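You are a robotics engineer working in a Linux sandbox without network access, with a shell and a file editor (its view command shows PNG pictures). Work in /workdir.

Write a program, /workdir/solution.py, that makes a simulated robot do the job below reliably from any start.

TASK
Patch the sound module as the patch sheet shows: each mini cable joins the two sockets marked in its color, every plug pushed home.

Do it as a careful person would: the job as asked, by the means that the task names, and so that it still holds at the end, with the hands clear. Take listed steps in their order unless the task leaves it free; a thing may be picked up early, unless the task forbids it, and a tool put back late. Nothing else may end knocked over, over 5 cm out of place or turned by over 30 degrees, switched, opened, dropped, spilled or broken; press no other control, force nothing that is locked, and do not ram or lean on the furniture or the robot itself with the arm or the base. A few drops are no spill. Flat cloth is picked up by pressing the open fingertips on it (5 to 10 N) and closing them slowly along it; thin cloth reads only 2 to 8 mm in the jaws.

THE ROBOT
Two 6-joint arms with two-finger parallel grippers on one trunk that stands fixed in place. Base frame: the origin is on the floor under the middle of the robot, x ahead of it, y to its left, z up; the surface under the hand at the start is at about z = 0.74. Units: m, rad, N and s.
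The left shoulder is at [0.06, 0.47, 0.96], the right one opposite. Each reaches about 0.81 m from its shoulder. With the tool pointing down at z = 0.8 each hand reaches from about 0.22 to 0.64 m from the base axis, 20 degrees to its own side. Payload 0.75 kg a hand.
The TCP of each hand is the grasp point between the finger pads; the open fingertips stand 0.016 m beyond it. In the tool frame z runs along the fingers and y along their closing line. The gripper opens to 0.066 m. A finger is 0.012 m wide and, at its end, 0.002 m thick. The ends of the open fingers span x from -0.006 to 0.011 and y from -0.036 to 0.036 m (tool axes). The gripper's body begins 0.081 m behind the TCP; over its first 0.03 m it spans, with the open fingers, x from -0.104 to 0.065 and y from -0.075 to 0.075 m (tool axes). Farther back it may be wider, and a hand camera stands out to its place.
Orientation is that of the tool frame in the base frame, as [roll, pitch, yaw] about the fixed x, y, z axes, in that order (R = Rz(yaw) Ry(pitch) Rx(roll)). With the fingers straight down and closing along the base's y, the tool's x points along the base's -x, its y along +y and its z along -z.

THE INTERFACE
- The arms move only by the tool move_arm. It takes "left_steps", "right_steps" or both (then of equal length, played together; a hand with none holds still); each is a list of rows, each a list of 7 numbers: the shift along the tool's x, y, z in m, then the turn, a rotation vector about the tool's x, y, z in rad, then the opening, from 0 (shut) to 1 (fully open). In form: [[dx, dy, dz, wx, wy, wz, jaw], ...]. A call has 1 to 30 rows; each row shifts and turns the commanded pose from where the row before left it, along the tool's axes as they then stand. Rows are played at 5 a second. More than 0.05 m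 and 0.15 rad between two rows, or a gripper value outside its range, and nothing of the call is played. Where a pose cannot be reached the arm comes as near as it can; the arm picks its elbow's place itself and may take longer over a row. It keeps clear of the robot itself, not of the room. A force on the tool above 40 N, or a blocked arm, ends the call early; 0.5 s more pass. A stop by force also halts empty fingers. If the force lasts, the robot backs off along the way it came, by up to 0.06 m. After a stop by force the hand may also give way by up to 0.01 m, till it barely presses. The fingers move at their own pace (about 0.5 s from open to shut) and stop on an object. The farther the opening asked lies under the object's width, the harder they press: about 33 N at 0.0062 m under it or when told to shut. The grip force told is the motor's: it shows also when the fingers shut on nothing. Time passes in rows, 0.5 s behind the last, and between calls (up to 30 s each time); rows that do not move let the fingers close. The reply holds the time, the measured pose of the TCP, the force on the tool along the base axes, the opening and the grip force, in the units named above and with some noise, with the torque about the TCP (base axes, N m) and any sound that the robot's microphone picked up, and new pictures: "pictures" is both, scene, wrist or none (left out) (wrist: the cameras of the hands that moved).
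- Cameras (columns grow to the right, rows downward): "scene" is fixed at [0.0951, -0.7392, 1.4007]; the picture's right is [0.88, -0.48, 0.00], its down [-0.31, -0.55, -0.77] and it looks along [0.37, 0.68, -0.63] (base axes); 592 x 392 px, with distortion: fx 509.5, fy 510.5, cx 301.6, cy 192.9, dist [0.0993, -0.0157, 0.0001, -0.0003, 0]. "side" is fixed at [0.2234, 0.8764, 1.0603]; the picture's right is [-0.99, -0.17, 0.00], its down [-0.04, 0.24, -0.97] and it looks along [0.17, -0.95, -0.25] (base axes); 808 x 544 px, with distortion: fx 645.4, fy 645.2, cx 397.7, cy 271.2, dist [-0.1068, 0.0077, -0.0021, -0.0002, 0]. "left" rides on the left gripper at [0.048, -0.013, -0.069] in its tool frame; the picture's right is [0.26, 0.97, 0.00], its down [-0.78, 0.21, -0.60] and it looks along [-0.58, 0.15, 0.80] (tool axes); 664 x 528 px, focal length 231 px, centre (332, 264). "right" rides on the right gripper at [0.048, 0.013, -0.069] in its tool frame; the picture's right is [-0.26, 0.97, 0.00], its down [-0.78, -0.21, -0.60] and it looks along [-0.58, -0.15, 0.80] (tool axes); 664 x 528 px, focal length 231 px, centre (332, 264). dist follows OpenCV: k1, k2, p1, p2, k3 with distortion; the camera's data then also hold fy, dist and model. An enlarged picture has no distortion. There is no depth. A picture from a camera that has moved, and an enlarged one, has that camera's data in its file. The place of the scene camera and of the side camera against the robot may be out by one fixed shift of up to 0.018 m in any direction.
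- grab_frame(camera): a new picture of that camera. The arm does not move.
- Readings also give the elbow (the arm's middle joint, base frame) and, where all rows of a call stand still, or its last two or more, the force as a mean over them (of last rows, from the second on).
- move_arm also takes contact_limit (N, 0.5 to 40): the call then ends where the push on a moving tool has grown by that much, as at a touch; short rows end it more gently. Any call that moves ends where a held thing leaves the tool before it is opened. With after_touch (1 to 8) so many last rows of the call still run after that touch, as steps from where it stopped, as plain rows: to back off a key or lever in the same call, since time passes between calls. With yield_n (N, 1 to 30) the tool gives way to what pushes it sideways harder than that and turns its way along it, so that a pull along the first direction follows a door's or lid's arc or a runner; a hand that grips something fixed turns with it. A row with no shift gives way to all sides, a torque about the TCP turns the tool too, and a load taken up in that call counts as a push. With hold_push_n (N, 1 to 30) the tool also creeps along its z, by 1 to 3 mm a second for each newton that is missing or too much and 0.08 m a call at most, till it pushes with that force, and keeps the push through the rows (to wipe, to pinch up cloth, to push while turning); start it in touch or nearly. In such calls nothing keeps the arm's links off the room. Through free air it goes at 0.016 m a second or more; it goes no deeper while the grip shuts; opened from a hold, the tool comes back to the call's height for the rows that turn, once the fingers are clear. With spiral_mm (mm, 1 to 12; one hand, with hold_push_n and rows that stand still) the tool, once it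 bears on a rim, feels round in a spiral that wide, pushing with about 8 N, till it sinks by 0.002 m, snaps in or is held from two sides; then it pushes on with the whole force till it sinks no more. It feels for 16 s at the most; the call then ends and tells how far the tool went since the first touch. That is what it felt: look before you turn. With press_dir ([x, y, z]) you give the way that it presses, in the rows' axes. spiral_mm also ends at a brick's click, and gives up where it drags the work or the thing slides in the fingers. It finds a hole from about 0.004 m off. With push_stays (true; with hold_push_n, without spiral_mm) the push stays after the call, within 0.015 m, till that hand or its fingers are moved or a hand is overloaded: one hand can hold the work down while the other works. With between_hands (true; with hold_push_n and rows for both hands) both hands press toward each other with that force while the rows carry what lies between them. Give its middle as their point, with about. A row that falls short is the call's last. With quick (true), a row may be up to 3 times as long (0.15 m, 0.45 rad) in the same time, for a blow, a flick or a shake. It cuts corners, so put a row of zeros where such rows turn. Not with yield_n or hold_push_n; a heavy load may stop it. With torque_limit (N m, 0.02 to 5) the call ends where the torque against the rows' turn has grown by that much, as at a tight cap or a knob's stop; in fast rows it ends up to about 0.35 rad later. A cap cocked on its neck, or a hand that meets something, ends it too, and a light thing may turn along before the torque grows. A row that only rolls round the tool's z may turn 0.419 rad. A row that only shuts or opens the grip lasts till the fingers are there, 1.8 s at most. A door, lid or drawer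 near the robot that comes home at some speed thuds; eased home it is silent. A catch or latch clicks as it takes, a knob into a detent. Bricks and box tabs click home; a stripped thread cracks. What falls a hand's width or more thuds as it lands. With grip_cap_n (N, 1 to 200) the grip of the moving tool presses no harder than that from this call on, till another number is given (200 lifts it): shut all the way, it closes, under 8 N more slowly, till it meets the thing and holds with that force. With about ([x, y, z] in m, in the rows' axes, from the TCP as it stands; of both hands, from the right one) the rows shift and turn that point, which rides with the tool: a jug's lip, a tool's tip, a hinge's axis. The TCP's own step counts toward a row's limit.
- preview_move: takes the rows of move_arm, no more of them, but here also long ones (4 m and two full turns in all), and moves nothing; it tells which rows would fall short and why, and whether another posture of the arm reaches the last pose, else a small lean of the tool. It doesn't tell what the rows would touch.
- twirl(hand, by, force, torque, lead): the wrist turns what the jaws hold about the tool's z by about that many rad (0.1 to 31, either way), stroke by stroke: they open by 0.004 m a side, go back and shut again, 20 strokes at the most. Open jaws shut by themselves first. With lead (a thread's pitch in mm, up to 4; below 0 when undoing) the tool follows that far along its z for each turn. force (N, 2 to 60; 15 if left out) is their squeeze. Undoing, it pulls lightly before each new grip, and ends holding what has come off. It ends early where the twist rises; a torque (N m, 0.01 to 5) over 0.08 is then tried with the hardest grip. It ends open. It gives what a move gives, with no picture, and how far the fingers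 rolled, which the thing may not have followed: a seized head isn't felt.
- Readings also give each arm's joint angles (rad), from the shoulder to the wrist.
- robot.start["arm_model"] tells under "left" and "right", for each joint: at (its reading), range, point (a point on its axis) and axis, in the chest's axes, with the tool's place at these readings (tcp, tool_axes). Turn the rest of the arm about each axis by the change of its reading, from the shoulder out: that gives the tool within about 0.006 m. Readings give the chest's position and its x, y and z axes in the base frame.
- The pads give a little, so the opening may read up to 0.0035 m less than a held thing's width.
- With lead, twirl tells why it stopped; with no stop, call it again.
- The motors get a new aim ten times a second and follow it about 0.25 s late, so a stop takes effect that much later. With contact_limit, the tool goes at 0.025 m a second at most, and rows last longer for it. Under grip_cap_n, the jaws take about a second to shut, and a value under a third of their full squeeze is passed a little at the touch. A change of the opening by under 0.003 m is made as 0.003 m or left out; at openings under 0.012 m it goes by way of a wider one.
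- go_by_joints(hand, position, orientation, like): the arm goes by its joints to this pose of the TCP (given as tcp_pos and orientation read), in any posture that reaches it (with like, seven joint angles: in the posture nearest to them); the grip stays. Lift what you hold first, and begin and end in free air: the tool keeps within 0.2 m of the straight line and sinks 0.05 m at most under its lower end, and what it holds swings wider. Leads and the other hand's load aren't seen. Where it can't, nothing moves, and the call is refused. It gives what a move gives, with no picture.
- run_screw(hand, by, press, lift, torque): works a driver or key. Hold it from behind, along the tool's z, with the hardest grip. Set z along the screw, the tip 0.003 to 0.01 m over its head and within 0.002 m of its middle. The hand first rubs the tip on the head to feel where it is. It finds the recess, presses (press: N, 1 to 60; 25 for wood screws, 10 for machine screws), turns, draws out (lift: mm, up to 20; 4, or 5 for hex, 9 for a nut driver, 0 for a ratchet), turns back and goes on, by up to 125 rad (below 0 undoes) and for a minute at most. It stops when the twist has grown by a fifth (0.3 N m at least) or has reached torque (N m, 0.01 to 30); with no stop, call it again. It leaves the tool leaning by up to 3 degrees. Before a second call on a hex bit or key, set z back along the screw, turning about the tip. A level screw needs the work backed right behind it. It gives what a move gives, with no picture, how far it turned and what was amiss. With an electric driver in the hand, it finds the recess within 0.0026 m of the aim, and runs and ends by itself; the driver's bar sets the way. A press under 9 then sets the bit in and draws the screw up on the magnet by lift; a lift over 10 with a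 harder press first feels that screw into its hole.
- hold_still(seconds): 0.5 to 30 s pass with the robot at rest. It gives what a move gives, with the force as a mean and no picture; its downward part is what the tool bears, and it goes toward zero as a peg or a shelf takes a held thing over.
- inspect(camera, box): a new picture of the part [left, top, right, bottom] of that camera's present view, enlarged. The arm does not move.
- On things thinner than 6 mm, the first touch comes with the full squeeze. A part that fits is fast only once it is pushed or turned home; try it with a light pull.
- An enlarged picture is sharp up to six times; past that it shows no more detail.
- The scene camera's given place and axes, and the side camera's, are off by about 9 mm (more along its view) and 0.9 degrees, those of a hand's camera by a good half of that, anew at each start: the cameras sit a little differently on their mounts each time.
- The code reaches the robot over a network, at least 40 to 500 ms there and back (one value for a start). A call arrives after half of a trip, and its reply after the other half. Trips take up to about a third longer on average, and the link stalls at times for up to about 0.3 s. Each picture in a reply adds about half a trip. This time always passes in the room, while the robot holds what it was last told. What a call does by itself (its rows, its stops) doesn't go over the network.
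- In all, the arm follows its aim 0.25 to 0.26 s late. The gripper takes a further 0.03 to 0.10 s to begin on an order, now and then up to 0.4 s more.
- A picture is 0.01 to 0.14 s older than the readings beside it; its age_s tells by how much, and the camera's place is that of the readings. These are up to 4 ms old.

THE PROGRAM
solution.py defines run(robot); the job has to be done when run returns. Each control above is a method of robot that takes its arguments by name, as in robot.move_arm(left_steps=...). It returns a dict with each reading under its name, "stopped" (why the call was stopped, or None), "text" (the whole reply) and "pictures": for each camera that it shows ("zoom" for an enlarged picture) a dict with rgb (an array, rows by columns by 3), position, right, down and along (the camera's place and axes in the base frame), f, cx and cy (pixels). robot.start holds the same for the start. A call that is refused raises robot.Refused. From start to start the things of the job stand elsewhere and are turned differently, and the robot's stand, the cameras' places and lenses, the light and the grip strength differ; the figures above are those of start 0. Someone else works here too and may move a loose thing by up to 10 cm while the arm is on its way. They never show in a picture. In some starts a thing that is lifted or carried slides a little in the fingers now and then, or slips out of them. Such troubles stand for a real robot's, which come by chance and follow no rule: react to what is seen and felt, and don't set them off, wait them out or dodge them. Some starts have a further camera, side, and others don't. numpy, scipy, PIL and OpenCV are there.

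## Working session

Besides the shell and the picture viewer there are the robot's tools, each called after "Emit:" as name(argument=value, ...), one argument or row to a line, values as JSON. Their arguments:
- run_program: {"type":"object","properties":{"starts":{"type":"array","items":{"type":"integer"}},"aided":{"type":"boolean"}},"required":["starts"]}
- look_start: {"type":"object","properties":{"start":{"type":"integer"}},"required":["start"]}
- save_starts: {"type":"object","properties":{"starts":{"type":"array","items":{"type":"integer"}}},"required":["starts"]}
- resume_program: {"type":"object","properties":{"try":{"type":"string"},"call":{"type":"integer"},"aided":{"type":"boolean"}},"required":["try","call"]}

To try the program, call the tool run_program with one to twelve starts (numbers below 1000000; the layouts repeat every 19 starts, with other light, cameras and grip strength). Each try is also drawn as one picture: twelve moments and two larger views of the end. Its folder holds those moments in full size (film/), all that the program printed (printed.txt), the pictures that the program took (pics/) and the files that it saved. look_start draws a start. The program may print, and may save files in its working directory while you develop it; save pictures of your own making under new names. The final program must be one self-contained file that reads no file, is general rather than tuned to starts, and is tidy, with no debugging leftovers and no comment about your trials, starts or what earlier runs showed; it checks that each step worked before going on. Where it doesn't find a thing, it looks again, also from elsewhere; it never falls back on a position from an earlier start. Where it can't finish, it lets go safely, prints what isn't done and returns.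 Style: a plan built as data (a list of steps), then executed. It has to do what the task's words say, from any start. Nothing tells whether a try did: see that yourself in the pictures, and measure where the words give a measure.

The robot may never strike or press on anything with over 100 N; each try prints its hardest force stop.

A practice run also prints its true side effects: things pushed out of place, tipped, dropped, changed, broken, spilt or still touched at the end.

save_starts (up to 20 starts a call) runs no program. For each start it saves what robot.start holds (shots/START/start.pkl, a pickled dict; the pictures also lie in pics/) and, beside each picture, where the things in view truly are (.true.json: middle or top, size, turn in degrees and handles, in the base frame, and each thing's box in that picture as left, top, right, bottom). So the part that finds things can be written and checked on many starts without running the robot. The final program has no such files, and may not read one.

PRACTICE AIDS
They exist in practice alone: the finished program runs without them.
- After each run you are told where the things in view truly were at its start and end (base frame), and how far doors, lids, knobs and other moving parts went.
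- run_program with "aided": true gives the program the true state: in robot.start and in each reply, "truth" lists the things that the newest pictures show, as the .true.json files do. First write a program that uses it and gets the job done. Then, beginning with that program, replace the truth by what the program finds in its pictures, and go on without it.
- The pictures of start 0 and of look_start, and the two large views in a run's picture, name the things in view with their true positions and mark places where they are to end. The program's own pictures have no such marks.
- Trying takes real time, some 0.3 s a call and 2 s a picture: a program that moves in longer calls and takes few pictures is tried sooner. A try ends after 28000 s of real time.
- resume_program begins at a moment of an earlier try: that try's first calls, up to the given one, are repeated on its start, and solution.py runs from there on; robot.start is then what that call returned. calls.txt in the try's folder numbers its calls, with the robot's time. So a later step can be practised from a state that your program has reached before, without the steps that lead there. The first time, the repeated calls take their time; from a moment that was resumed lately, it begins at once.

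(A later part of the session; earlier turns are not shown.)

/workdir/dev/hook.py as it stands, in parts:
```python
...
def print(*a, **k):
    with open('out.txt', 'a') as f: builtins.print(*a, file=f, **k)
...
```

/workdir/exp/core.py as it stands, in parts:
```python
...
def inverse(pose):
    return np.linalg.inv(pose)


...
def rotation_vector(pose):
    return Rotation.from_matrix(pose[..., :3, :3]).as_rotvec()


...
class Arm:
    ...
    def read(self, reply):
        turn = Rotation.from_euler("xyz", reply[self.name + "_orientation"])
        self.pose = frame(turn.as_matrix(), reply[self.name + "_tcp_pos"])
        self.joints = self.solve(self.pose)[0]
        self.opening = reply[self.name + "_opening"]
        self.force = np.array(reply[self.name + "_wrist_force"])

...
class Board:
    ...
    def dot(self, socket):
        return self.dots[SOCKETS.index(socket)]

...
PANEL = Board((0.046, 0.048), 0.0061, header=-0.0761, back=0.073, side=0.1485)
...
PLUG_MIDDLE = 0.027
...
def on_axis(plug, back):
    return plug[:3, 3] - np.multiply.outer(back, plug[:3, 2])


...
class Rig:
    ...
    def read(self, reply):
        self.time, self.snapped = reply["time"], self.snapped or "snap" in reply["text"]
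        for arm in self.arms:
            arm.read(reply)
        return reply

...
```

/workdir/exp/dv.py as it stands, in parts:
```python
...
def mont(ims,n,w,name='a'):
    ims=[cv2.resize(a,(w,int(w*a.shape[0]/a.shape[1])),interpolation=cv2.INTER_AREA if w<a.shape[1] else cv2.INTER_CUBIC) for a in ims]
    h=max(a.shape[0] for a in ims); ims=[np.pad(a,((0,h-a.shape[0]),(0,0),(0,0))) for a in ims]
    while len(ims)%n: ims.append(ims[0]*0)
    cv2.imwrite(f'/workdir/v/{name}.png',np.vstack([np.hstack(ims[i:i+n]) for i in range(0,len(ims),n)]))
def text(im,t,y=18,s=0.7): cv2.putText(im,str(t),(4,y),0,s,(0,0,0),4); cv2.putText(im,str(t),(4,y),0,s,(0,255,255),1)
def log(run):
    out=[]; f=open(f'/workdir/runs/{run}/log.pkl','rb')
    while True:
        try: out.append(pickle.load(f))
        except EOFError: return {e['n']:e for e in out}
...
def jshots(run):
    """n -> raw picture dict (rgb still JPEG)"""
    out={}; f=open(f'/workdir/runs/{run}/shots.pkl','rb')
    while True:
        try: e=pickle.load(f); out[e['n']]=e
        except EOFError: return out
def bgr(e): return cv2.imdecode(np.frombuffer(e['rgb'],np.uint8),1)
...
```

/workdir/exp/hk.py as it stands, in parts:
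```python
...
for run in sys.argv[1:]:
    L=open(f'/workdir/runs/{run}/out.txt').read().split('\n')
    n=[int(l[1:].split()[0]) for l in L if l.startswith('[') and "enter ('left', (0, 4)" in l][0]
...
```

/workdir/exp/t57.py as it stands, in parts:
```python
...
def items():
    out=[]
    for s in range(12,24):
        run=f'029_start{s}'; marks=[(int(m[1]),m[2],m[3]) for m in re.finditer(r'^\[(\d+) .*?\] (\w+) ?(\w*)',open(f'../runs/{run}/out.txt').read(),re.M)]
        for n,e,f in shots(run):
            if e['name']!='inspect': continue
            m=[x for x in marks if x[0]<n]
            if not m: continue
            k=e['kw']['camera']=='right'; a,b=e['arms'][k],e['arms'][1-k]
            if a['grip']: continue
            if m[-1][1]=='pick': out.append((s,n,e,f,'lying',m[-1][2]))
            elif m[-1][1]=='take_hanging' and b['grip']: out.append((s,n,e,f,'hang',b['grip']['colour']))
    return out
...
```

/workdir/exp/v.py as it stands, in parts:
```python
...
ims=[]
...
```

Emit:
run_program(
  starts=[5017,5005,5015,6005,6012,6003],
)

```text
start 5017: the program ran to its end; ended at 490 s after 294 calls; force stops 0; side effects: none; picture: runs/039_start5017/film.png
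truly, at the start (base frame, m): yellow mini cable middle [0.414, 0.289, 0.742]; yellow mini plug middle [0.315, 0.285, 0.745], turned -77.0 degrees; yellow mini plug middle [0.324, 0.248, 0.745], turned -77.0 degrees; green mini cable middle [0.445, 0.129, 0.744]; green mini plug middle [0.347, 0.141, 0.746], turned -87.0 degrees; green mini plug middle [0.35, 0.103, 0.745], turned -86.0 degrees; red mini cable middle [0.502, -0.425, 0.742]; red mini plug middle [0.422, -0.367, 0.745], turned -115.0 degrees; red mini plug middle [0.406, -0.401, 0.745], turned -115.0 degrees; purple mini cable middle [0.368, 0.151, 0.742]; purple mini plug middle [0.272, 0.175, 0.745], turned -92.0 degrees; purple mini plug middle [0.27, 0.137, 0.745], turned -92.0 degrees; blue mini cable middle [0.414, -0.298, 0.742]; blue mini plug middle [0.317, -0.317, 0.745], turned -68.0 degrees; blue mini plug middle [0.331, -0.352, 0.745], turned -68.0 degrees; orange mini cable middle [0.38, -0.383, 0.746]
truly, at the end (base frame, m): yellow mini cable middle [0.425, -0.05, 0.86]; yellow mini plug middle [0.371, 0.02, 0.796], turned -101.0 degrees; yellow mini plug middle [0.39, -0.12, 0.796], turned -170.0 degrees; green mini cable middle [0.432, 0.139, 0.742]; green mini plug middle [0.331, 0.128, 0.746], turned -75.0 degrees; green mini plug middle [0.345, 0.102, 0.746], turned -82.0 degrees; red mini cable middle [0.501, -0.425, 0.743]; red mini plug middle [0.42, -0.37, 0.746], turned -112.0 degrees; red mini plug middle [0.406, -0.401, 0.746], turned -115.0 degrees; purple mini cable middle [0.406, -0.087, 0.858]; purple mini plug middle [0.333, -0.033, 0.796], turned -119.0 degrees; purple mini plug middle [0.397, -0.166, 0.796], turned -150.0 degrees; blue mini cable middle [0.42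, -0.157, 0.875]; blue mini plug middle [0.352, -0.172, 0.797], turned -25.0 degrees; blue mini plug middle [0.448, -0.207, 0.796], turned -32.0 degrees; orange mini cable middle [0.379, -0.384, 0.746]

start 5005: the program ran to its end; ended at 593 s after 359 calls; force stops 0; side effects: none; picture: runs/039_start5005/film.png
truly, at the start (base frame, m): yellow mini cable middle [0.422, 0.287, 0.742]; yellow mini plug middle [0.325, 0.303, 0.745], turned -88.0 degrees; yellow mini plug middle [0.326, 0.266, 0.745], turned -88.0 degrees; green mini cable middle [0.522, 0.159, 0.742]; green mini plug middle [0.426, 0.134, 0.745], turned -65.0 degrees; green mini plug middle [0.442, 0.1, 0.745], turned -65.0 degrees; red mini cable middle [0.465, -0.386, 0.744]; red mini plug middle [0.367, -0.377, 0.746], turned -86.0 degrees; red mini plug middle [0.369, -0.413, 0.745], turned -83.0 degrees; purple mini cable middle [0.42, 0.204, 0.742]; purple mini plug middle [0.322, 0.222, 0.745], turned -89.0 degrees; purple mini plug middle [0.323, 0.184, 0.745], turned -89.0 degrees; blue mini cable middle [0.403, -0.339, 0.742]; blue mini plug middle [0.312, -0.298, 0.745], turned -103.0 degrees; blue mini plug middle [0.304, -0.335, 0.745], turned -103.0 degrees; orange mini cable middle [0.371, -0.434, 0.742]
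truly, at the end (base frame, m): yellow mini cable middle [0.412, -0.117, 0.875]; yellow mini plug middle [0.406, -0.019, 0.796], turned -132.0 degrees; yellow mini plug middle [0.401, -0.159, 0.797], turned -178.0 degrees; green mini cable middle [0.522, 0.159, 0.742]; green mini plug middle [0.426, 0.134, 0.745], turned -65.0 degrees; green mini plug middle [0.442, 0.1, 0.745], turned -65.0 degrees; red mini cable middle [0.384, -0.212, 0.827]; red mini plug middle [0.444, -0.208, 0.796], turned -59.0 degrees; red mini plug middle [0.356, -0.157, 0.796], turned -98.0 degrees; purple mini cable middle [0.42, 0.204, 0.742]; purple mini plug middle [0.322, 0.221, 0.746], turned -90.0 degrees; purple mini plug middle [0.323, 0.184, 0.745], turned -89.0 degrees; blue mini cable middle [0.441, -0.197, 0.818]; blue mini plug middle [0.354, -0.205, 0.796], turned -42.0 degrees; blue mini plug middle [0.442, -0.255, 0.796], turned -82.0 degrees; orange mini cable middle [0.371, -0.434, 0.742]

start 5015: the program ran to its end; ended at 322 s after 183 calls; force stops 0; side effects: none; picture: runs/039_start5015/film.png
truly, at the start (base frame, m): yellow mini cable middle [0.45, 0.267, 0.742]; yellow mini plug middle [0.355, 0.238, 0.745], turned -62.0 degrees; yellow mini plug middle [0.373, 0.204, 0.745], turned -62.0 degrees; green mini cable middle [0.593, 0.167, 0.744]; green mini plug middle [0.525, 0.203, 0.745], turned -99.0 degrees; green mini plug middle [0.519, 0.165, 0.745], turned -99.0 degrees; red mini cable middle [0.612, -0.326, 0.742]; red mini plug middle [0.514, -0.335, 0.745], turned -74.0 degrees; red mini plug middle [0.524, -0.371, 0.745], turned -74.0 degrees; purple mini cable middle [0.549, 0.248, 0.743]; purple mini plug middle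 [0.451, 0.26, 0.746], turned -86.0 degrees; purple mini plug middle [0.453, 0.222, 0.745], turned -85.0 degrees; blue mini cable middle [0.521, -0.229, 0.742]; blue mini plug middle [0.423, -0.252, 0.745], turned -57.0 degrees; blue mini plug middle [0.443, -0.283, 0.745], turned -57.0 degrees; orange mini cable middle [0.476, -0.478, 0.742]
truly, at the end (base frame, m): yellow mini cable middle [0.519, -0.009, 0.849]; yellow mini plug middle [0.477, 0.071, 0.796], turned -164.0 degrees; yellow mini plug middle [0.468, -0.07, 0.796], turned -122.0 degrees; green mini cable middle [0.593, 0.167, 0.744]; green mini plug middle [0.525, 0.203, 0.745], turned -99.0 degrees; green mini plug middle [0.519, 0.165, 0.745], turned -99.0 degrees; red mini cable middle [0.612, -0.326, 0.742]; red mini plug middle [0.514, -0.334, 0.746], turned -74.0 degrees; red mini plug middle [0.524, -0.371, 0.745], turned -74.0 degrees; purple mini cable middle [0.481, 0.269, 0.742]; purple mini plug middle [0.407, 0.204, 0.746], turned -40.0 degrees; purple mini plug middle [0.424, 0.191, 0.746], turned -48.0 degrees; blue mini cable middle [0.494, -0.11, 0.871]; blue mini plug middle [0.42, -0.114, 0.796], turned -15.0 degrees; blue mini plug middle [0.507, -0.167, 0.796], turned -29.0 degrees; orange mini cable middle [0.476, -0.478, 0.742]

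start 6005: the program ran to its end; ended at 262 s after 196 calls; force stops 0; side effects: none; picture: runs/039_start6005/film.png
truly, at the start (base frame, m): yellow mini cable middle [0.414, 0.289, 0.742]; yellow mini plug middle [0.315, 0.285, 0.745], turned -77.0 degrees; yellow mini plug middle [0.324, 0.248, 0.745], turned -77.0 degrees; green mini cable middle [0.445, 0.129, 0.744]; green mini plug middle [0.347, 0.141, 0.746], turned -87.0 degrees; green mini plug middle [0.35, 0.103, 0.745], turned -86.0 degrees; red mini cable middle [0.502, -0.425, 0.742]; red mini plug middle [0.422, -0.367, 0.745], turned -115.0 degrees; red mini plug middle [0.406, -0.401, 0.745], turned -115.0 degrees; purple mini cable middle [0.368, 0.151, 0.742]; purple mini plug middle [0.272, 0.175, 0.745], turned -92.0 degrees; purple mini plug middle [0.27, 0.137, 0.745], turned -92.0 degrees; blue mini cable middle [0.414, -0.298, 0.742]; blue mini plug middle [0.317, -0.317, 0.745], turned -68.0 degrees; blue mini plug middle [0.331, -0.352, 0.745], turned -68.0 degrees; orange mini cable middle [0.38, -0.383, 0.746]
truly, at the end (base frame, m): yellow mini cable middle [0.402, -0.064, 0.868]; yellow mini plug middle [0.371, 0.02, 0.796], turned -105.0 degrees; yellow mini plug middle [0.39, -0.12, 0.796], turned -155.0 degrees; green mini cable middle [0.445, 0.129, 0.744]; green mini plug middle [0.347, 0.141, 0.746], turned -87.0 degrees; green mini plug middle [0.35, 0.103, 0.745], turned -86.0 degrees; red mini cable middle [0.502, -0.425, 0.742]; red mini plug middle [0.421, -0.37, 0.746], turned -113.0 degrees; red mini plug middle [0.406, -0.401, 0.746], turned -115.0 degrees; purple mini cable middle [0.368, 0.151, 0.742]; purple mini plug middle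 [0.272, 0.175, 0.745], turned -96.0 degrees; purple mini plug middle [0.27, 0.137, 0.745], turned -92.0 degrees; blue mini cable middle [0.422, -0.17, 0.882]; blue mini plug middle [0.352, -0.172, 0.796], turned -20.0 degrees; blue mini plug middle [0.448, -0.207, 0.796], turned -92.0 degrees; orange mini cable middle [0.379, -0.384, 0.746]

start 6012: the program ran to its end; ended at 302 s after 199 calls; force stops 1, the hardest at 43 N; side effects: none; picture: runs/039_start6012/film.png
truly, at the start (base frame, m): yellow mini cable middle [0.422, 0.287, 0.742]; yellow mini plug middle [0.325, 0.303, 0.745], turned -88.0 degrees; yellow mini plug middle [0.326, 0.266, 0.745], turned -88.0 degrees; green mini cable middle [0.522, 0.159, 0.742]; green mini plug middle [0.426, 0.134, 0.745], turned -65.0 degrees; green mini plug middle [0.442, 0.1, 0.745], turned -65.0 degrees; red mini cable middle [0.465, -0.386, 0.744]; red mini plug middle [0.367, -0.377, 0.746], turned -86.0 degrees; red mini plug middle [0.369, -0.413, 0.745], turned -83.0 degrees; purple mini cable middle [0.42, 0.204, 0.742]; purple mini plug middle [0.322, 0.222, 0.745], turned -89.0 degrees; purple mini plug middle [0.323, 0.184, 0.745], turned -89.0 degrees; blue mini cable middle [0.403, -0.339, 0.742]; blue mini plug middle [0.312, -0.298, 0.745], turned -103.0 degrees; blue mini plug middle [0.304, -0.335, 0.745], turned -103.0 degrees; orange mini cable middle [0.371, -0.434, 0.742]
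truly, at the end (base frame, m): yellow mini cable middle [0.432, -0.066, 0.872]; yellow mini plug middle [0.395, 0.009, 0.796], turned -123.0 degrees; yellow mini plug middle [0.398, -0.132, 0.796], turned 179.0 degrees; green mini cable middle [0.522, 0.159, 0.742]; green mini plug middle [0.426, 0.134, 0.745], turned -65.0 degrees; green mini plug middle [0.442, 0.1, 0.745], turned -65.0 degrees; red mini cable middle [0.464, -0.386, 0.743]; red mini plug middle [0.367, -0.377, 0.746], turned -86.0 degrees; red mini plug middle [0.369, -0.413, 0.745], turned -83.0 degrees; purple mini cable middle [0.42, 0.204, 0.742]; purple mini plug middle [0.322, 0.222, 0.745], turned -89.0 degrees; purple mini plug middle [0.323, 0.184, 0.745], turned -89.0 degrees; blue mini cable middle [0.419, -0.169, 0.876]; blue mini plug middle [0.354, -0.18, 0.796], turned -36.0 degrees; blue mini plug middle [0.445, -0.225, 0.796], turned -30.0 degrees; orange mini cable middle [0.371, -0.434, 0.742]

start 6003: the program ran to its end; ended at 292 s after 173 calls; force stops 0; side effects: none; picture: runs/039_start6003/film.png
truly, at the start (base frame, m): yellow mini cable middle [0.45, 0.267, 0.742]; yellow mini plug middle [0.355, 0.238, 0.745], turned -62.0 degrees; yellow mini plug middle [0.373, 0.204, 0.745], turned -62.0 degrees; green mini cable middle [0.593, 0.167, 0.744]; green mini plug middle [0.525, 0.203, 0.745], turned -99.0 degrees; green mini plug middle [0.519, 0.165, 0.745], turned -99.0 degrees; red mini cable middle [0.612, -0.326, 0.742]; red mini plug middle [0.514, -0.335, 0.745], turned -74.0 degrees; red mini plug middle [0.524, -0.371, 0.745], turned -74.0 degrees; purple mini cable middle [0.549, 0.248, 0.743]; purple mini plug middle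 [0.451, 0.26, 0.746], turned -86.0 degrees; purple mini plug middle [0.453, 0.222, 0.745], turned -85.0 degrees; blue mini cable middle [0.521, -0.229, 0.742]; blue mini plug middle [0.423, -0.252, 0.745], turned -57.0 degrees; blue mini plug middle [0.443, -0.283, 0.745], turned -57.0 degrees; orange mini cable middle [0.476, -0.478, 0.742]
truly, at the end (base frame, m): yellow mini cable middle [0.523, 0.0, 0.846]; yellow mini plug middle [0.477, 0.071, 0.796], turned -105.0 degrees; yellow mini plug middle [0.468, -0.07, 0.796], turned -108.0 degrees; green mini cable middle [0.593, 0.167, 0.744]; green mini plug middle [0.526, 0.203, 0.746], turned -99.0 degrees; green mini plug middle [0.519, 0.165, 0.745], turned -99.0 degrees; red mini cable middle [0.613, -0.327, 0.742]; red mini plug middle [0.516, -0.34, 0.746], turned -72.0 degrees; red mini plug middle [0.524, -0.371, 0.745], turned -74.0 degrees; purple mini cable middle [0.508, 0.261, 0.743]; purple mini plug middle [0.417, 0.224, 0.746], turned -60.0 degrees; purple mini plug middle [0.43, 0.201, 0.746], turned -62.0 degrees; blue mini cable middle [0.493, -0.118, 0.878]; blue mini plug middle [0.42, -0.114, 0.796], turned -22.0 degrees; blue mini plug middle [0.507, -0.167, 0.796], turned -94.0 degrees; orange mini cable middle [0.476, -0.478, 0.742]
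```

```bash
cd /workdir; for s in 5017 5005 5015 6005 6012 6003; do echo "== $s"; grep -E "^(green|yellow|red|purple|blue|orange|survey|check|parking):|STOPPED|   pass |lift_out|Traceback|\] (hover|recover)" runs/039_start$s/out.txt | cut -c1-170; done
```

```text
== 5017
[48 t=93 cpu=22 w=15:23:41] hover ('left', (1, 0), 48)
[73 t=130 cpu=26 w=15:27:04] hover ('right', (1, 3), 48)
[129 t=227 cpu=38 w=15:35:26] hover ('left', (0, 1), 48)
[158 t=271 cpu=45 w=15:39:38] hover ('right', (1, 4), 48)
   pass [ 0.009 -0.083  0.225] [ 0.004 -0.081  0.209] [-3.9 -1.9 -1.1]
   pass [ 0.054 -0.104  0.198] [ 0.05  -0.11   0.187] [-2.1 -4.  -1. ]
   pass [ 0.066 -0.132  0.107] [ 0.062 -0.138  0.095] [1.2 0.6 1.4]
[220 t=376 cpu=55 w=15:50:49] hover ('right', (2, 5), 48)
[245 t=416 cpu=60 w=15:55:25] hover ('left', (0, 4), 48)
   pass [-0.027  0.07   0.183] [-0.     0.082  0.208] [-5.   5.9  0.6]
   pass [-0.077  0.038  0.215] [-0.077  0.03   0.208] [ 2.7 -8.5 -0.6]
   pass [-0.094  0.044  0.11 ] [-0.097  0.037  0.095] [ 0.5 -1.2  1.5]
== 5005
[44 t=91 cpu=20 w=15:23:39] hover ('left', (1, 0), 48)
[67 t=128 cpu=24 w=15:27:00] hover ('right', (1, 3), 48)
[123 t=226 cpu=36 w=15:36:14] hover ('right', (2, 5), 48)
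[148 t=266 cpu=40 w=15:40:09] hover ('left', (0, 4), 48)
   pass [-0.053  0.067  0.113] [0.007 0.083 0.208] [ 10.3 -12.7  -6.5]
   STOPPED 153 stopped in row 6 (left hand): the arm was blocked; the commanded pose is now the measured one
blue: a move ended early (stopped in row 6 (left hand): the arm was blocked; the commanded pose is now the measured one)
[154 t=276 cpu=41 w=15:41:34] recover blue
   lift_out left [ 0.374 -0.158  0.9  ] [ 10.  -14.5  -6.7]
   lift_out left [ 0.373 -0.155  0.903] [ 5.5 -8.2 -7.3]
   lift_out left [ 0.372 -0.151  0.906] [ 4.9 -5.6 -7.4]
   lift_out left [ 0.372 -0.149  0.907] [ 6.3 -7.5 -6.3]
   lift_out left [ 0.373 -0.146  0.91 ] [ 3.7 -4.1 -6.9]
   lift_out left [ 0.374 -0.142  0.912] [ 3.8 -4.6 -7.4]
   lift_out left [ 0.375 -0.139  0.914] [ 4.6 -3.7 -7.1]
   lift_out left [ 0.378 -0.136  0.92 ] [ 3.6 -2.6 -7.8]
   lift_out left [ 0.379 -0.133  0.925] [ 3.3 -3.8 -7.5]
[169 t=296 cpu=41 w=15:45:25] hover ('left', (0, 4), 48)
   pass [-0.043  0.06   0.148] [-0.032  0.046  0.218] [ -3.1  13.2 -16.3]
   STOPPED 174 stopped in row 6 (left hand): the arm was blocked; the commanded pose is now the measured one
blue: a move ended early (stopped in row 6 (left hand): the arm was blocked; the commanded pose is now the measured one)
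[175 t=304 cpu=42 w=15:47:13] recover blue
   lift_out left [ 0.393 -0.158  0.93 ] [ 7.4 -8.4 -5.9]
   lift_out left [ 0.393 -0.149  0.934] [ 6.5 -9.3 -6.1]
   lift_out left [ 0.394 -0.14   0.936] [ 5.4 -6.9 -6.4]
   lift_out left [ 0.396 -0.134  0.937] [ 5.1 -8.  -5.7]
   lift_out left [ 0.399 -0.129  0.96 ] [ 2.  -2.1 -2.4]
   lift_out left [ 0.402 -0.123  0.981] [ 0.1  0.2 -2.9]
[187 t=319 cpu=42 w=15:49:42] hover ('left', (0, 4), 48)
   pass [-0.043  0.052  0.191] [-0.021  0.051  0.218] [-5.9  9.7 -0.9]
   pass [-0.072  0.045  0.215] [-0.074  0.037  0.208] [ 2.  -3.4 -1.7]
   pass [-0.09   0.051  0.113] [-0.093  0.046  0.095] [ 2.4 -2.   1.7]
blue: the left arm lacks the travel for a hard push
[242 t=396 cpu=53 w=15:59:20] recover blue
[247 t=403 cpu=55 w=15:59:48] hover ('right', (0, 4), 48)
[293 t=488 cpu=65 w=16:04:49] hover ('right', (2, 4), 52)
[328 t=539 cpu=72 w=16:11:40] hover ('left', (0, 3), 48)
   pass [0.004 0.083 0.222] [0.006 0.083 0.208] [ 1.6 -1.6 -2. ]
   pass [-0.068  0.049  0.221] [-0.072  0.041  0.208] [  4.2 -10.1  -0.1]
   pass [-0.085  0.058  0.113] [-0.09   0.052  0.095] [ 0.1 -0.3  1.1]
== 5015
[42 t=86 cpu=20 w=15:22:37] hover ('left', (1, 0), 48)
[69 t=128 cpu=26 w=15:26:42] hover ('right', (1, 3), 48)
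[121 t=223 cpu=36 w=15:35:00] hover ('right', (2, 5), 48)
[148 t=266 cpu=41 w=15:39:00] hover ('left', (0, 4), 48)
   pass [0.005 0.084 0.221] [0.007 0.081 0.208] [-0.6  1.  -1.9]
   pass [-0.067  0.052  0.224] [-0.071  0.043  0.208] [  6.4 -10.3   1.4]
   pass [-0.084  0.059  0.113] [-0.088  0.054  0.095] [ 1.3 -2.8  0.9]
== 6005
[51 t=81 cpu=20 w=15:22:18] hover ('left', (1, 0), 48)
[84 t=117 cpu=26 w=15:26:10] hover ('right', (1, 3), 48)
[140 t=197 cpu=37 w=15:33:54] hover ('right', (2, 5), 48)
[173 t=232 cpu=43 w=15:38:25] hover ('left', (0, 4), 48)
== 6012
   STOPPED 25 stopped in row 6 (left hand): the force on the tool passed its limit at 43 N (the readings are from after the stop); the commanded pose is now the measured 
[49 t=88 cpu=20 w=15:22:42] hover ('left', (1, 0), 48)
[76 t=124 cpu=25 w=15:25:56] hover ('right', (1, 3), 48)
[132 t=210 cpu=36 w=15:33:58] hover ('right', (2, 5), 48)
[176 t=267 cpu=45 w=15:39:54] hover ('left', (0, 4), 48)
== 6003
[44 t=85 cpu=19 w=15:22:33] hover ('left', (1, 0), 48)
[69 t=120 cpu=23 w=15:25:51] hover ('right', (1, 3), 48)
[121 t=213 cpu=34 w=15:34:15] hover ('right', (2, 5), 48)
[152 t=256 cpu=40 w=15:38:24] hover ('left', (0, 4), 48)
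```

```bash
cd /workdir; cat exp/v.py; grep -n "" runs/039_start5005/calls.txt | sed -n 140,200p | cut -c1-110
```

```text
from dv import *
# v.py RUN cols width n1 n2 ... (a-b for ranges)
run=sys.argv[1]; cols,w=int(sys.argv[2]),int(sys.argv[3]); S=jshots(run); ns=[]
for a in sys.argv[4:]:
    if '-' in a: lo,hi=map(int,a.split('-')); ns+=[n for n in sorted(S) if lo<=n<=hi]
    else: ns.append(int(a))
ims=[]
for n in ns:
    im=bgr(S[n]); im=cv2.resize(im,(w,int(w*im.shape[0]/im.shape[1])),interpolation=cv2.INTER_AREA); text(im,f"{n} {S[n]['cam']}"); ims.append(im)
mont(ims,cols,w); print(ns)
140:140 252.5 s inspect
141:141 254.6 s move_arm
142:142 257.0 s move_arm
143:143 257.4 s inspect
144:144 260.3 s move_arm
145:145 260.7 s inspect
146:146 262.5 s move_arm
147:147 264.0 s move_arm
148:148 265.5 s move_arm
149:149 268.1 s move_arm
150:150 268.5 s grab_frame
151:151 271.2 s move_arm
152:152 271.6 s grab_frame
153:153 273.8 s move_arm
154:154 275.9 s move_arm
155:155 277.1 s move_arm
156:156 277.5 s inspect
157:157 278.4 s grab_frame
158:158 280.1 s move_arm
159:159 281.6 s move_arm
160:160 283.1 s move_arm
161:161 284.6 s move_arm
162:162 286.1 s move_arm
163:163 287.6 s move_arm
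164:164 289.1 s move_arm
165:165 290.6 s move_arm
166:166 292.1 s move_arm
167:167 292.5 s grab_frame
168:168 293.8 s move_arm
169:169 295.5 s move_arm
170:170 297.1 s move_arm
171:171 297.4 s grab_frame
172:172 299.8 s move_arm
173:173 300.2 s grab_frame
174:174 302.4 s move_arm
175:175 304.3 s move_arm
176:176 305.4 s move_arm
177:177 305.8 s inspect
178:178 306.6 s grab_frame
179:179 308.3 s move_arm
180:180 309.9 s move_arm
181:181 311.5 s move_arm
182:182 313.0 s move_arm
183:183 314.5 s move_arm
184:184 316.1 s move_arm
185:185 316.4 s grab_frame
186:186 317.7 s move_arm
187:187 319.4 s move_arm
188:188 321.0 s move_arm
189:189 321.4 s grab_frame
190:190 323.5 s move_arm
191:191 323.9 s grab_frame
192:192 326.6 s move_arm
193:193 327.0 s grab_frame
194:194 329.4 s move_arm
195:195 329.9 s grab_frame
196:196 332.5 s move_arm
197:197 332.9 s inspect
198:198 336.3 s move_arm
199:199 336.7 s inspect
200:200 338.8 s move_arm
```

```bash
cd /workdir/exp; cat > cr.py <<'E'
from dv import *
# cr.py RUN cols l,t,r,b scale n...
run=sys.argv[1]; cols=int(sys.argv[2]); l,t,r,b=map(int,sys.argv[3].split(',')); k=float(sys.argv[4]); S=jshots(run); ims=[]
for n in map(int,sys.argv[5:]):
    im=bgr(S[n])
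    if S[n]['cam']=='scene': im=im[t:b,l:r]
    im=cv2.resize(im,(int((r-l)*k),int((b-t)*k)),interpolation=cv2.INTER_CUBIC); text(im,f"{n} {S[n]['cam']}"); ims.append(im)
mont(ims,cols,int((r-l)*k))
E
python3 v.py 039_start5005 3 592 150 152 157 167 171 173; grep -n "def mont" -A8 dv.py
```

```text
[150, 152, 157, 167, 171, 173]
11:def mont(ims,n,w,name='a'):
12-    ims=[cv2.resize(a,(w,int(w*a.shape[0]/a.shape[1])),interpolation=cv2.INTER_AREA if w<a.shape[1] else cv2.INTER_CUBIC) for a in ims]
13-    h=max(a.shape[0] for a in ims); ims=[np.pad(a,((0,h-a.shape[0]),(0,0),(0,0))) for a in ims]
14-    while len(ims)%n: ims.append(ims[0]*0)
15-    cv2.imwrite(f'/workdir/v/{name}.png',np.vstack([np.hstack(ims[i:i+n]) for i in range(0,len(ims),n)]))
16-def text(im,t,y=18,s=0.7): cv2.putText(im,str(t),(4,y),0,s,(0,0,0),4); cv2.putText(im,str(t),(4,y),0,s,(0,255,255),1)
17-def log(run):
18-    out=[]; f=open(f'/workdir/runs/{run}/log.pkl','rb')
19-    while True:
```

View /workdir/v/a.png

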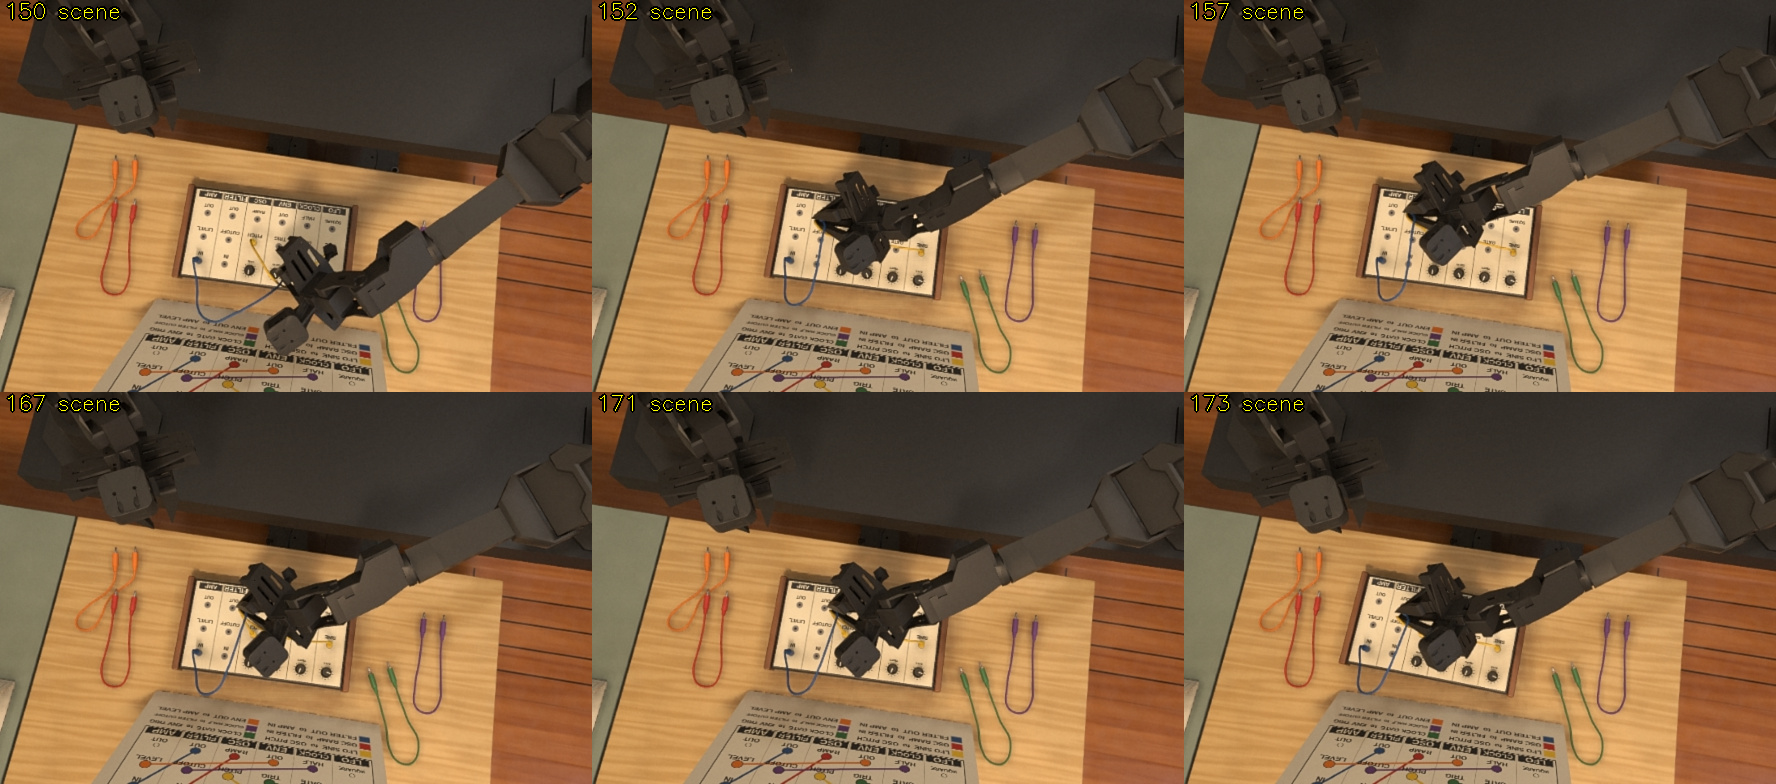

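```bash
cd /workdir/exp; python3 - <<'E'
from dv import *
S=jshots('039_start5005')
print([(n,S[n]['cam']) for n in sorted(S) if 110<n<200])
for run in ('039_start5005','039_start6012','039_start5017','039_start5015'):
    L=log(run); print(run)
    lo,hi={'039_start5005':(120,156),'039_start6012':(129,180),'039_start5017':(217,252),'039_start5015':(118,155)}[run]
    last=None
    for e in L:
        if lo<=e['n']<=hi and e['name']=='move_arm' and 'left_steps' in e['kw']:
            a=e['arms'][0]; P=e['world']['panel']
            print(e['n'],(inverse(P)@a['pose'])[:3,3].round(3),a['force'], 'plug dir',(a['pose']@a['grip']['plug'])[:3,2].round(2) if a['grip'] else None, len(e['kw']['left_steps']))
print([PANEL.dot(s).round(3) for s in ((1,0),(1,3),(0,4),(2,5))])
E
python3 v.py 039_start5005 3 600 125 156 177 140 145 197
```

```text
[(111, 'left'), (113, 'left'), (115, 'left'), (117, 'left'), (120, 'left'), (122, 'left'), (123, 'right'), (125, 'right'), (127, 'right'), (129, 'right'), (131, 'right'), (133, 'right'), (135, 'right'), (138, 'right'), (140, 'right'), (143, 'right'), (145, 'right'), (150, 'scene'), (152, 'scene'), (156, 'left'), (157, 'scene'), (167, 'scene'), (171, 'scene'), (173, 'scene'), (177, 'left'), (178, 'scene'), (185, 'scene'), (189, 'scene'), (191, 'scene'), (193, 'scene'), (195, 'scene'), (197, 'left'), (199, 'left')]
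039_start5005
[125, 156, 177, 140, 145, 197]Traceback (most recent call last):
  File "<stdin>", line 9, in <module>
TypeError: 'int' object is not subscriptable
```

View /workdir/v/a.png

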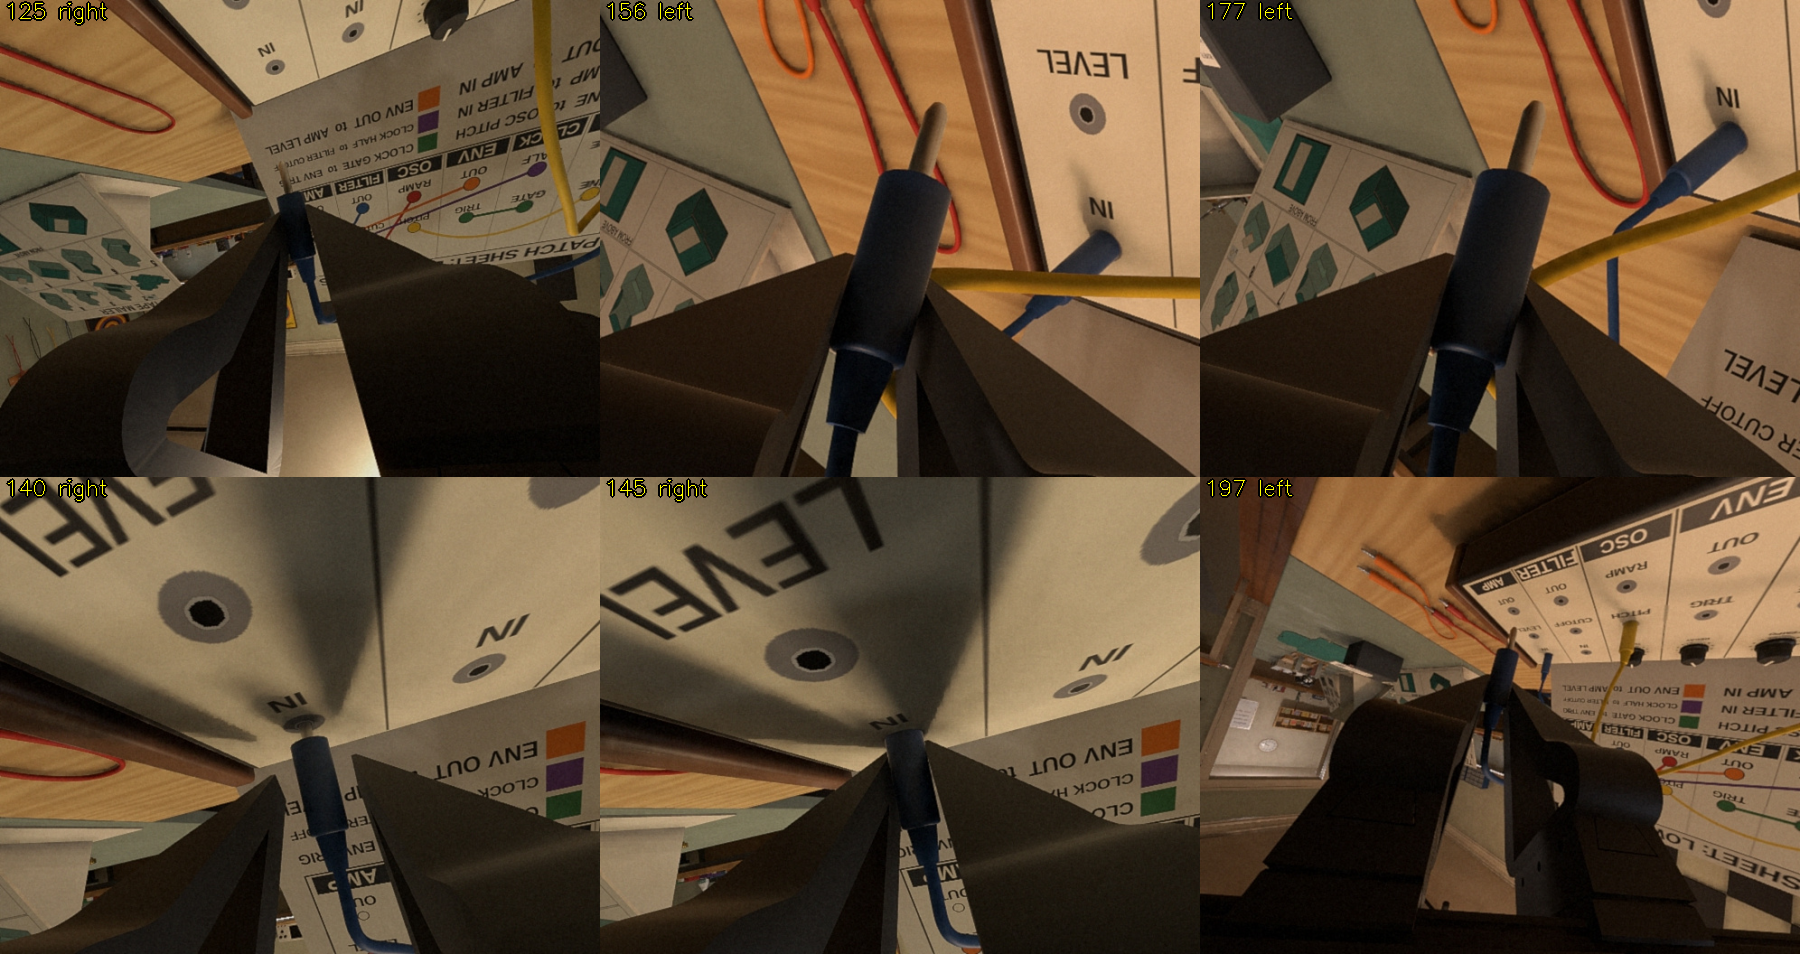

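```bash
cd /workdir/exp; sed -n 17,30p dv.py; ls -d ../runs/03[4-9]* | xargs -n1 -I{} sh -c 'test -f {}/log.pkl && echo {}' | sed 's#../runs/##' | tr '\n' ' '; cat > wt.py <<'E'
from dv import *
import re,glob,os
# waiting poses
for run in sys.argv[1:]:
    L=log(run); out=open(f'/workdir/runs/{run}/out.txt').read(); s=[]
    H=[(int(a),h,eval(k)) for a,h,k in re.findall(r"\[(\d+) t=[^\]]*\] hover \('(\w+)', (\(\d, \d\))",out)]
    for n,h,k in H:
        m=n+1
        while m in L and L[m]['name']!='inspect': m+=1
        if m not in L: continue
        e=L[m]; o=e['arms'][h=='left']
        if not o['grip']: continue
        P=e['world']['panel']; p=inverse(P)@o['pose']@o['grip']['plug']; off=on_axis(p,PLUG_MIDDLE)-PANEL.dot(k)
        s.append(f"{o['grip']['colour'][0]}:{h[0]}{k[0]}{k[1]} b{abs(np.degrees(np.arctan2(off[1],off[0]))):.0f} z{off[2]*1000:.0f}")
    print(run[-9:].replace('start',' '),int(run.split('start')[1])%19,'|',', '.join(s))
E
python3 wt.py $(ls ../runs | grep -E "^03(7|9)_")
```

```text
def log(run):
    out=[]; f=open(f'/workdir/runs/{run}/log.pkl','rb')
    while True:
        try: out.append(pickle.load(f))
        except EOFError: return {e['n']:e for e in out}
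def drawplug(im,p,plug,col=(0,255,0),r=1.5):
    dots(im,p.pixel(plug_outline(plug)[0]),col,r); dots(im,p.pixel(plug[:3,3]),(255,255,0),2)
class O: pass
def shots(run):
    """(n, entry, file) for each picture call of a run"""
    L=log(run); own=[e for n,e in sorted(L.items()) if e['name'] in('inspect','grab_frame')]; F=pics(run)
    return [(e['n'],e,f) for e,f in zip(own[::-1],F[::-1])][::-1]
def seen(e,f):
    a=O(); vars(a).update([a for a in e['arms'] if a['name']==e['kw']['camera']][0]); p=load(f); p.pose=a.pose@a.mount
034_start59 034_start61 034_start62 034_start63 034_start64 034_start65 034_start66 034_start67 034_start68 034_start69 034_start70 034_start71 035_start2000 035_start2001 035_start2002 035_start2003 035_start2004 035_start2005 035_start2006 035_start2007 036_start2109 036_start2114 036_start2118 036_start2122 036_start2123 036_start2129 036_start2131 036_start2132 037_start72 037_start73 037_start74 037_start75 037_start76 037_start77 037_start78 037_start79 037_start80 037_start81 037_start82 037_start83 038_start3003 038_start3010 038_start3014 038_start3022 038_start4014 038_start4016 039_start5005 039_start5015 039_start5017 039_start6003 039_start6005 039_start6012 7_ 72 15 | g:l11 b90 z121, y:l10 b91 z119, r:r24 b91 z117, p:l01 b75 z118, b:r25 b90 z118, o:r15 b90 z122
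7_ 73 16 | g:l11 b92 z118, y:r13 b88 z117, r:r24 b88 z119, p:l01 b92 z117, b:r25 b88 z115, o:r15 b88 z115
7_ 74 17 | g:l11 b95 z119, y:l10 b95 z114, r:r24 b86 z119, p:l01 b95 z121, b:r25 b55 z116, o:r15 b71 z119, o:r15 b86 z119
7_ 75 18 | g:l11 b86 z120, y:l10 b87 z117, r:r24 b94 z119, p:r14 b95 z116, b:r25 b94 z114, o:r15 b94 z121
7_ 76 0 | g:l11 b94 z119, y:l10 b93 z118, r:r24 b87 z116, p:l01 b94 z121, b:r25 b87 z119, o:r15 b87 z118
7_ 77 1 | g:r12 b83 z118, y:l10 b97 z121, b:r25 b84 z111, r:r24 b84 z115, p:l01 b97 z123, o:l02 b97 z119
7_ 78 2 | g:l11 b86 z119, y:l10 b86 z116, r:r24 b95 z118, p:l01 b86 z121, b:r25 b94 z118, o:r15 b94 z118
7_ 79 3 | g:l11 b85 z118, y:l10 b85 z116, r:r24 b94 z120, p:l01 b86 z116, b:r25 b95 z118, o:r15 b95 z118
7_ 80 4 | g:l11 b87 z119, y:l10 b87 z114, r:r24 b94 z121, p:l01 b87 z118, b:r25 b79 z117, o:r15 b100 z120
7_ 81 5 | g:r12 b92 z114, g:r12 b76 z121, g:r12 b91 z119, g:r12 b107 z115, y:r13 b91 z117, r:r24 b91 z117, p:l01 b89 z121, b:r25 b91 z113, o:r15 b91 z118
7_ 82 6 | g:l11 b88 z119, y:l10 b88 z116, r:r24 b92 z119, p:r14 b92 z120, b:r25 b92 z116, o:r15 b93 z117
7_ 83 7 | g:r12 b94 z116, y:l10 b101 z119, r:r24 b94 z118, p:l01 b86 z118, b:l04 b86 z118, o:r15 b93 z123
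 5005 8 | y:l10 b91 z120, b:r25 b89 z119, r:r24 b93 z115
 5015 18 | y:l10 b86 z121, b:r25 b93 z117
 5017 1 | y:l10 b97 z119, p:l01 b96 z123, b:r25 b84 z113
 6003 18 | y:l10 b87 z119, b:r25 b93 z117
 6005 1 | y:l10 b97 z121, b:r25 b83 z118
 6012 8 | y:l10 b91 z120, b:r25 b89 z116xargs: warning: options --max-args and --replace/-I/-i are mutually exclusive, ignoring previous --max-args value
```

```bash
cd /workdir/exp; cat > wt2.py <<'E'
from dv import *
import re,glob,os
for run in sys.argv[1:]:
    L=log(run); out=open(f'/workdir/runs/{run}/out.txt').read(); s=[]
    H=[(int(a),h,eval(k)) for a,h,k in re.findall(r"\[(\d+) t=[^\]]*\] hover \('(\w+)', (\(\d, \d\))",out)]
    for n,h,k in H:
        m=n+1
        while m in L and L[m]['name']!='inspect': m+=1
        if m not in L: continue
        e=L[m]; o=e['arms'][h=='left']
        if not o['grip'] or o['grip']['colour'] not in ('blue',): continue
        P=e['world']['panel']; T=inverse(P)@o['pose']; p=T@o['grip']['plug']
        s.append(f"{h[0]}{k[0]}{k[1]} fingers head {np.degrees(np.arctan2(T[1,2],T[0,2])):.0f} dip {np.degrees(np.arcsin(-T[2,2])):.0f} tip {((p[:3,3]-PANEL.dot((1,3)))*1000).round()} before {''.join(c[0] for c in dict.fromkeys(e['world']['entered'].values()))} panel {P[:2,3].round(2)} {np.degrees(rotation_vector(P)[2]):.0f}")
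    print(run[-9:].replace('start',' '),int(run.split('start')[1])%19,'|',', '.join(s))
E
python3 wt2.py $(ls ../runs | grep -E "^03(4|7|9)_"); cat hk.py
```

```text
4_ 59 2 | r25 fingers head -78 dip 57 tip [19. 69. 97.] before gyrp panel [0.41 0.04] -4
4_ 61 4 | r25 fingers head -78 dip 56 tip [18. 69. 95.] before gyrp panel [0.42 0.03] -3
4_ 62 5 | r25 fingers head -82 dip 57 tip [27. 69. 92.] before gyrp panel [0.51 0.1 ] -1
4_ 63 6 | r25 fingers head -80 dip 57 tip [24. 69. 92.] before gyrp panel [ 0.47 -0.01] -2
4_ 64 7 | r25 fingers head -12 dip 68 tip [61. 69. 93.] before gyrp panel [0.5  0.11] -4
4_ 65 8 | r25 fingers head -81 dip 56 tip [33. 69. 96.] before gy panel [ 0.4 -0.1] 1
4_ 66 9 | 
4_ 67 10 | r25 fingers head -81 dip 56 tip [ 27.  70. 100.] before gyrp panel [0.43 0.11] -1
4_ 68 11 | l04 fingers head 69 dip 48 tip [ -68. -213.   98.] before gyrp panel [ 0.36 -0.02] 1
4_ 69 12 | l04 fingers head 83 dip 50 tip [ -32. -213.   97.] before gyp panel [ 0.52 -0.09] -10
4_ 70 13 | r25 fingers head -80 dip 57 tip [18. 71. 97.] before gyrp panel [0.48 0.05] -4
4_ 71 14 | l04 fingers head 73 dip 50 tip [ -60. -213.  100.] before gyrp panel [ 0.48 -0.06] -1
7_ 72 15 | r25 fingers head -80 dip 55 tip [30. 70. 96.] before gyrp panel [0.39 0.05] 0
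7_ 73 16 | r25 fingers head -83 dip 56 tip [35. 71. 93.] before gyrp panel [0.48 0.01] 2
7_ 74 17 | r25 fingers head -79 dip 73 tip [127.  49.  94.] before gyrp panel [0.42 0.11] 5
7_ 75 18 | r25 fingers head -75 dip 55 tip [19. 70. 92.] before gyrp panel [ 0.47 -0.05] -4
7_ 76 0 | r25 fingers head -84 dip 55 tip [39. 72. 97.] before gyrp panel [0.47 0.01] 3
7_ 77 1 | r25 fingers head -94 dip 60 tip [47. 73. 89.] before gy panel [ 0.39 -0.11] 6
7_ 78 2 | r25 fingers head -76 dip 55 tip [18. 66. 96.] before gyrp panel [0.42 0.04] -4
7_ 79 3 | r25 fingers head -81 dip 58 tip [17. 67. 96.] before gyrp panel [0.5  0.04] -5
7_ 80 4 | r25 fingers head -52 dip 72 tip [63. 69. 95.] before gyrp panel [0.42 0.03] -4
7_ 81 5 | r25 fingers head -78 dip 55 tip [27. 71. 91.] before gyrp panel [0.51 0.1 ] -1
7_ 82 6 | r25 fingers head -81 dip 57 tip [24. 70. 94.] before gyrp panel [ 0.47 -0.01] -2
7_ 83 7 | l04 fingers head 74 dip 67 tip [ -50. -217.   96.] before gyrp panel [0.5  0.11] -4
 5005 8 | r25 fingers head -102 dip 51 tip [34. 70. 97.] before y panel [ 0.4 -0.1] 1
 5015 18 | r25 fingers head -74 dip 54 tip [21. 67. 95.] before y panel [ 0.47 -0.05] -4
 5017 1 | r25 fingers head -88 dip 57 tip [49. 72. 91.] before yp panel [ 0.38 -0.11] 7
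 6003 18 | r25 fingers head -77 dip 56 tip [20. 69. 95.] before y panel [ 0.47 -0.05] -4
 6005 1 | r25 fingers head -90 dip 58 tip [51. 72. 96.] before y panel [ 0.39 -0.11] 6
 6012 8 | r25 fingers head -86 dip 58 tip [33. 72. 94.] before y panel [ 0.4 -0.1] 1
from dv import *
import re
ims=[]
for run in sys.argv[1:]:
    L=open(f'/workdir/runs/{run}/out.txt').read().split('\n')
    n=[int(l[1:].split()[0]) for l in L if l.startswith('[') and "enter ('left', (0, 4)" in l][0]
    S=jshots(run); ns=[k for k in sorted(S) if k>=n and S[k]['cam']=='left']
    for k in (ns[0],ns[2]):
        im=bgr(S[k]); im=cv2.resize(im,(470,int(470*im.shape[0]/im.shape[1]))); text(im,f'{run[4:]} {k}'); ims.append(im)
mont(ims,4,470)
```

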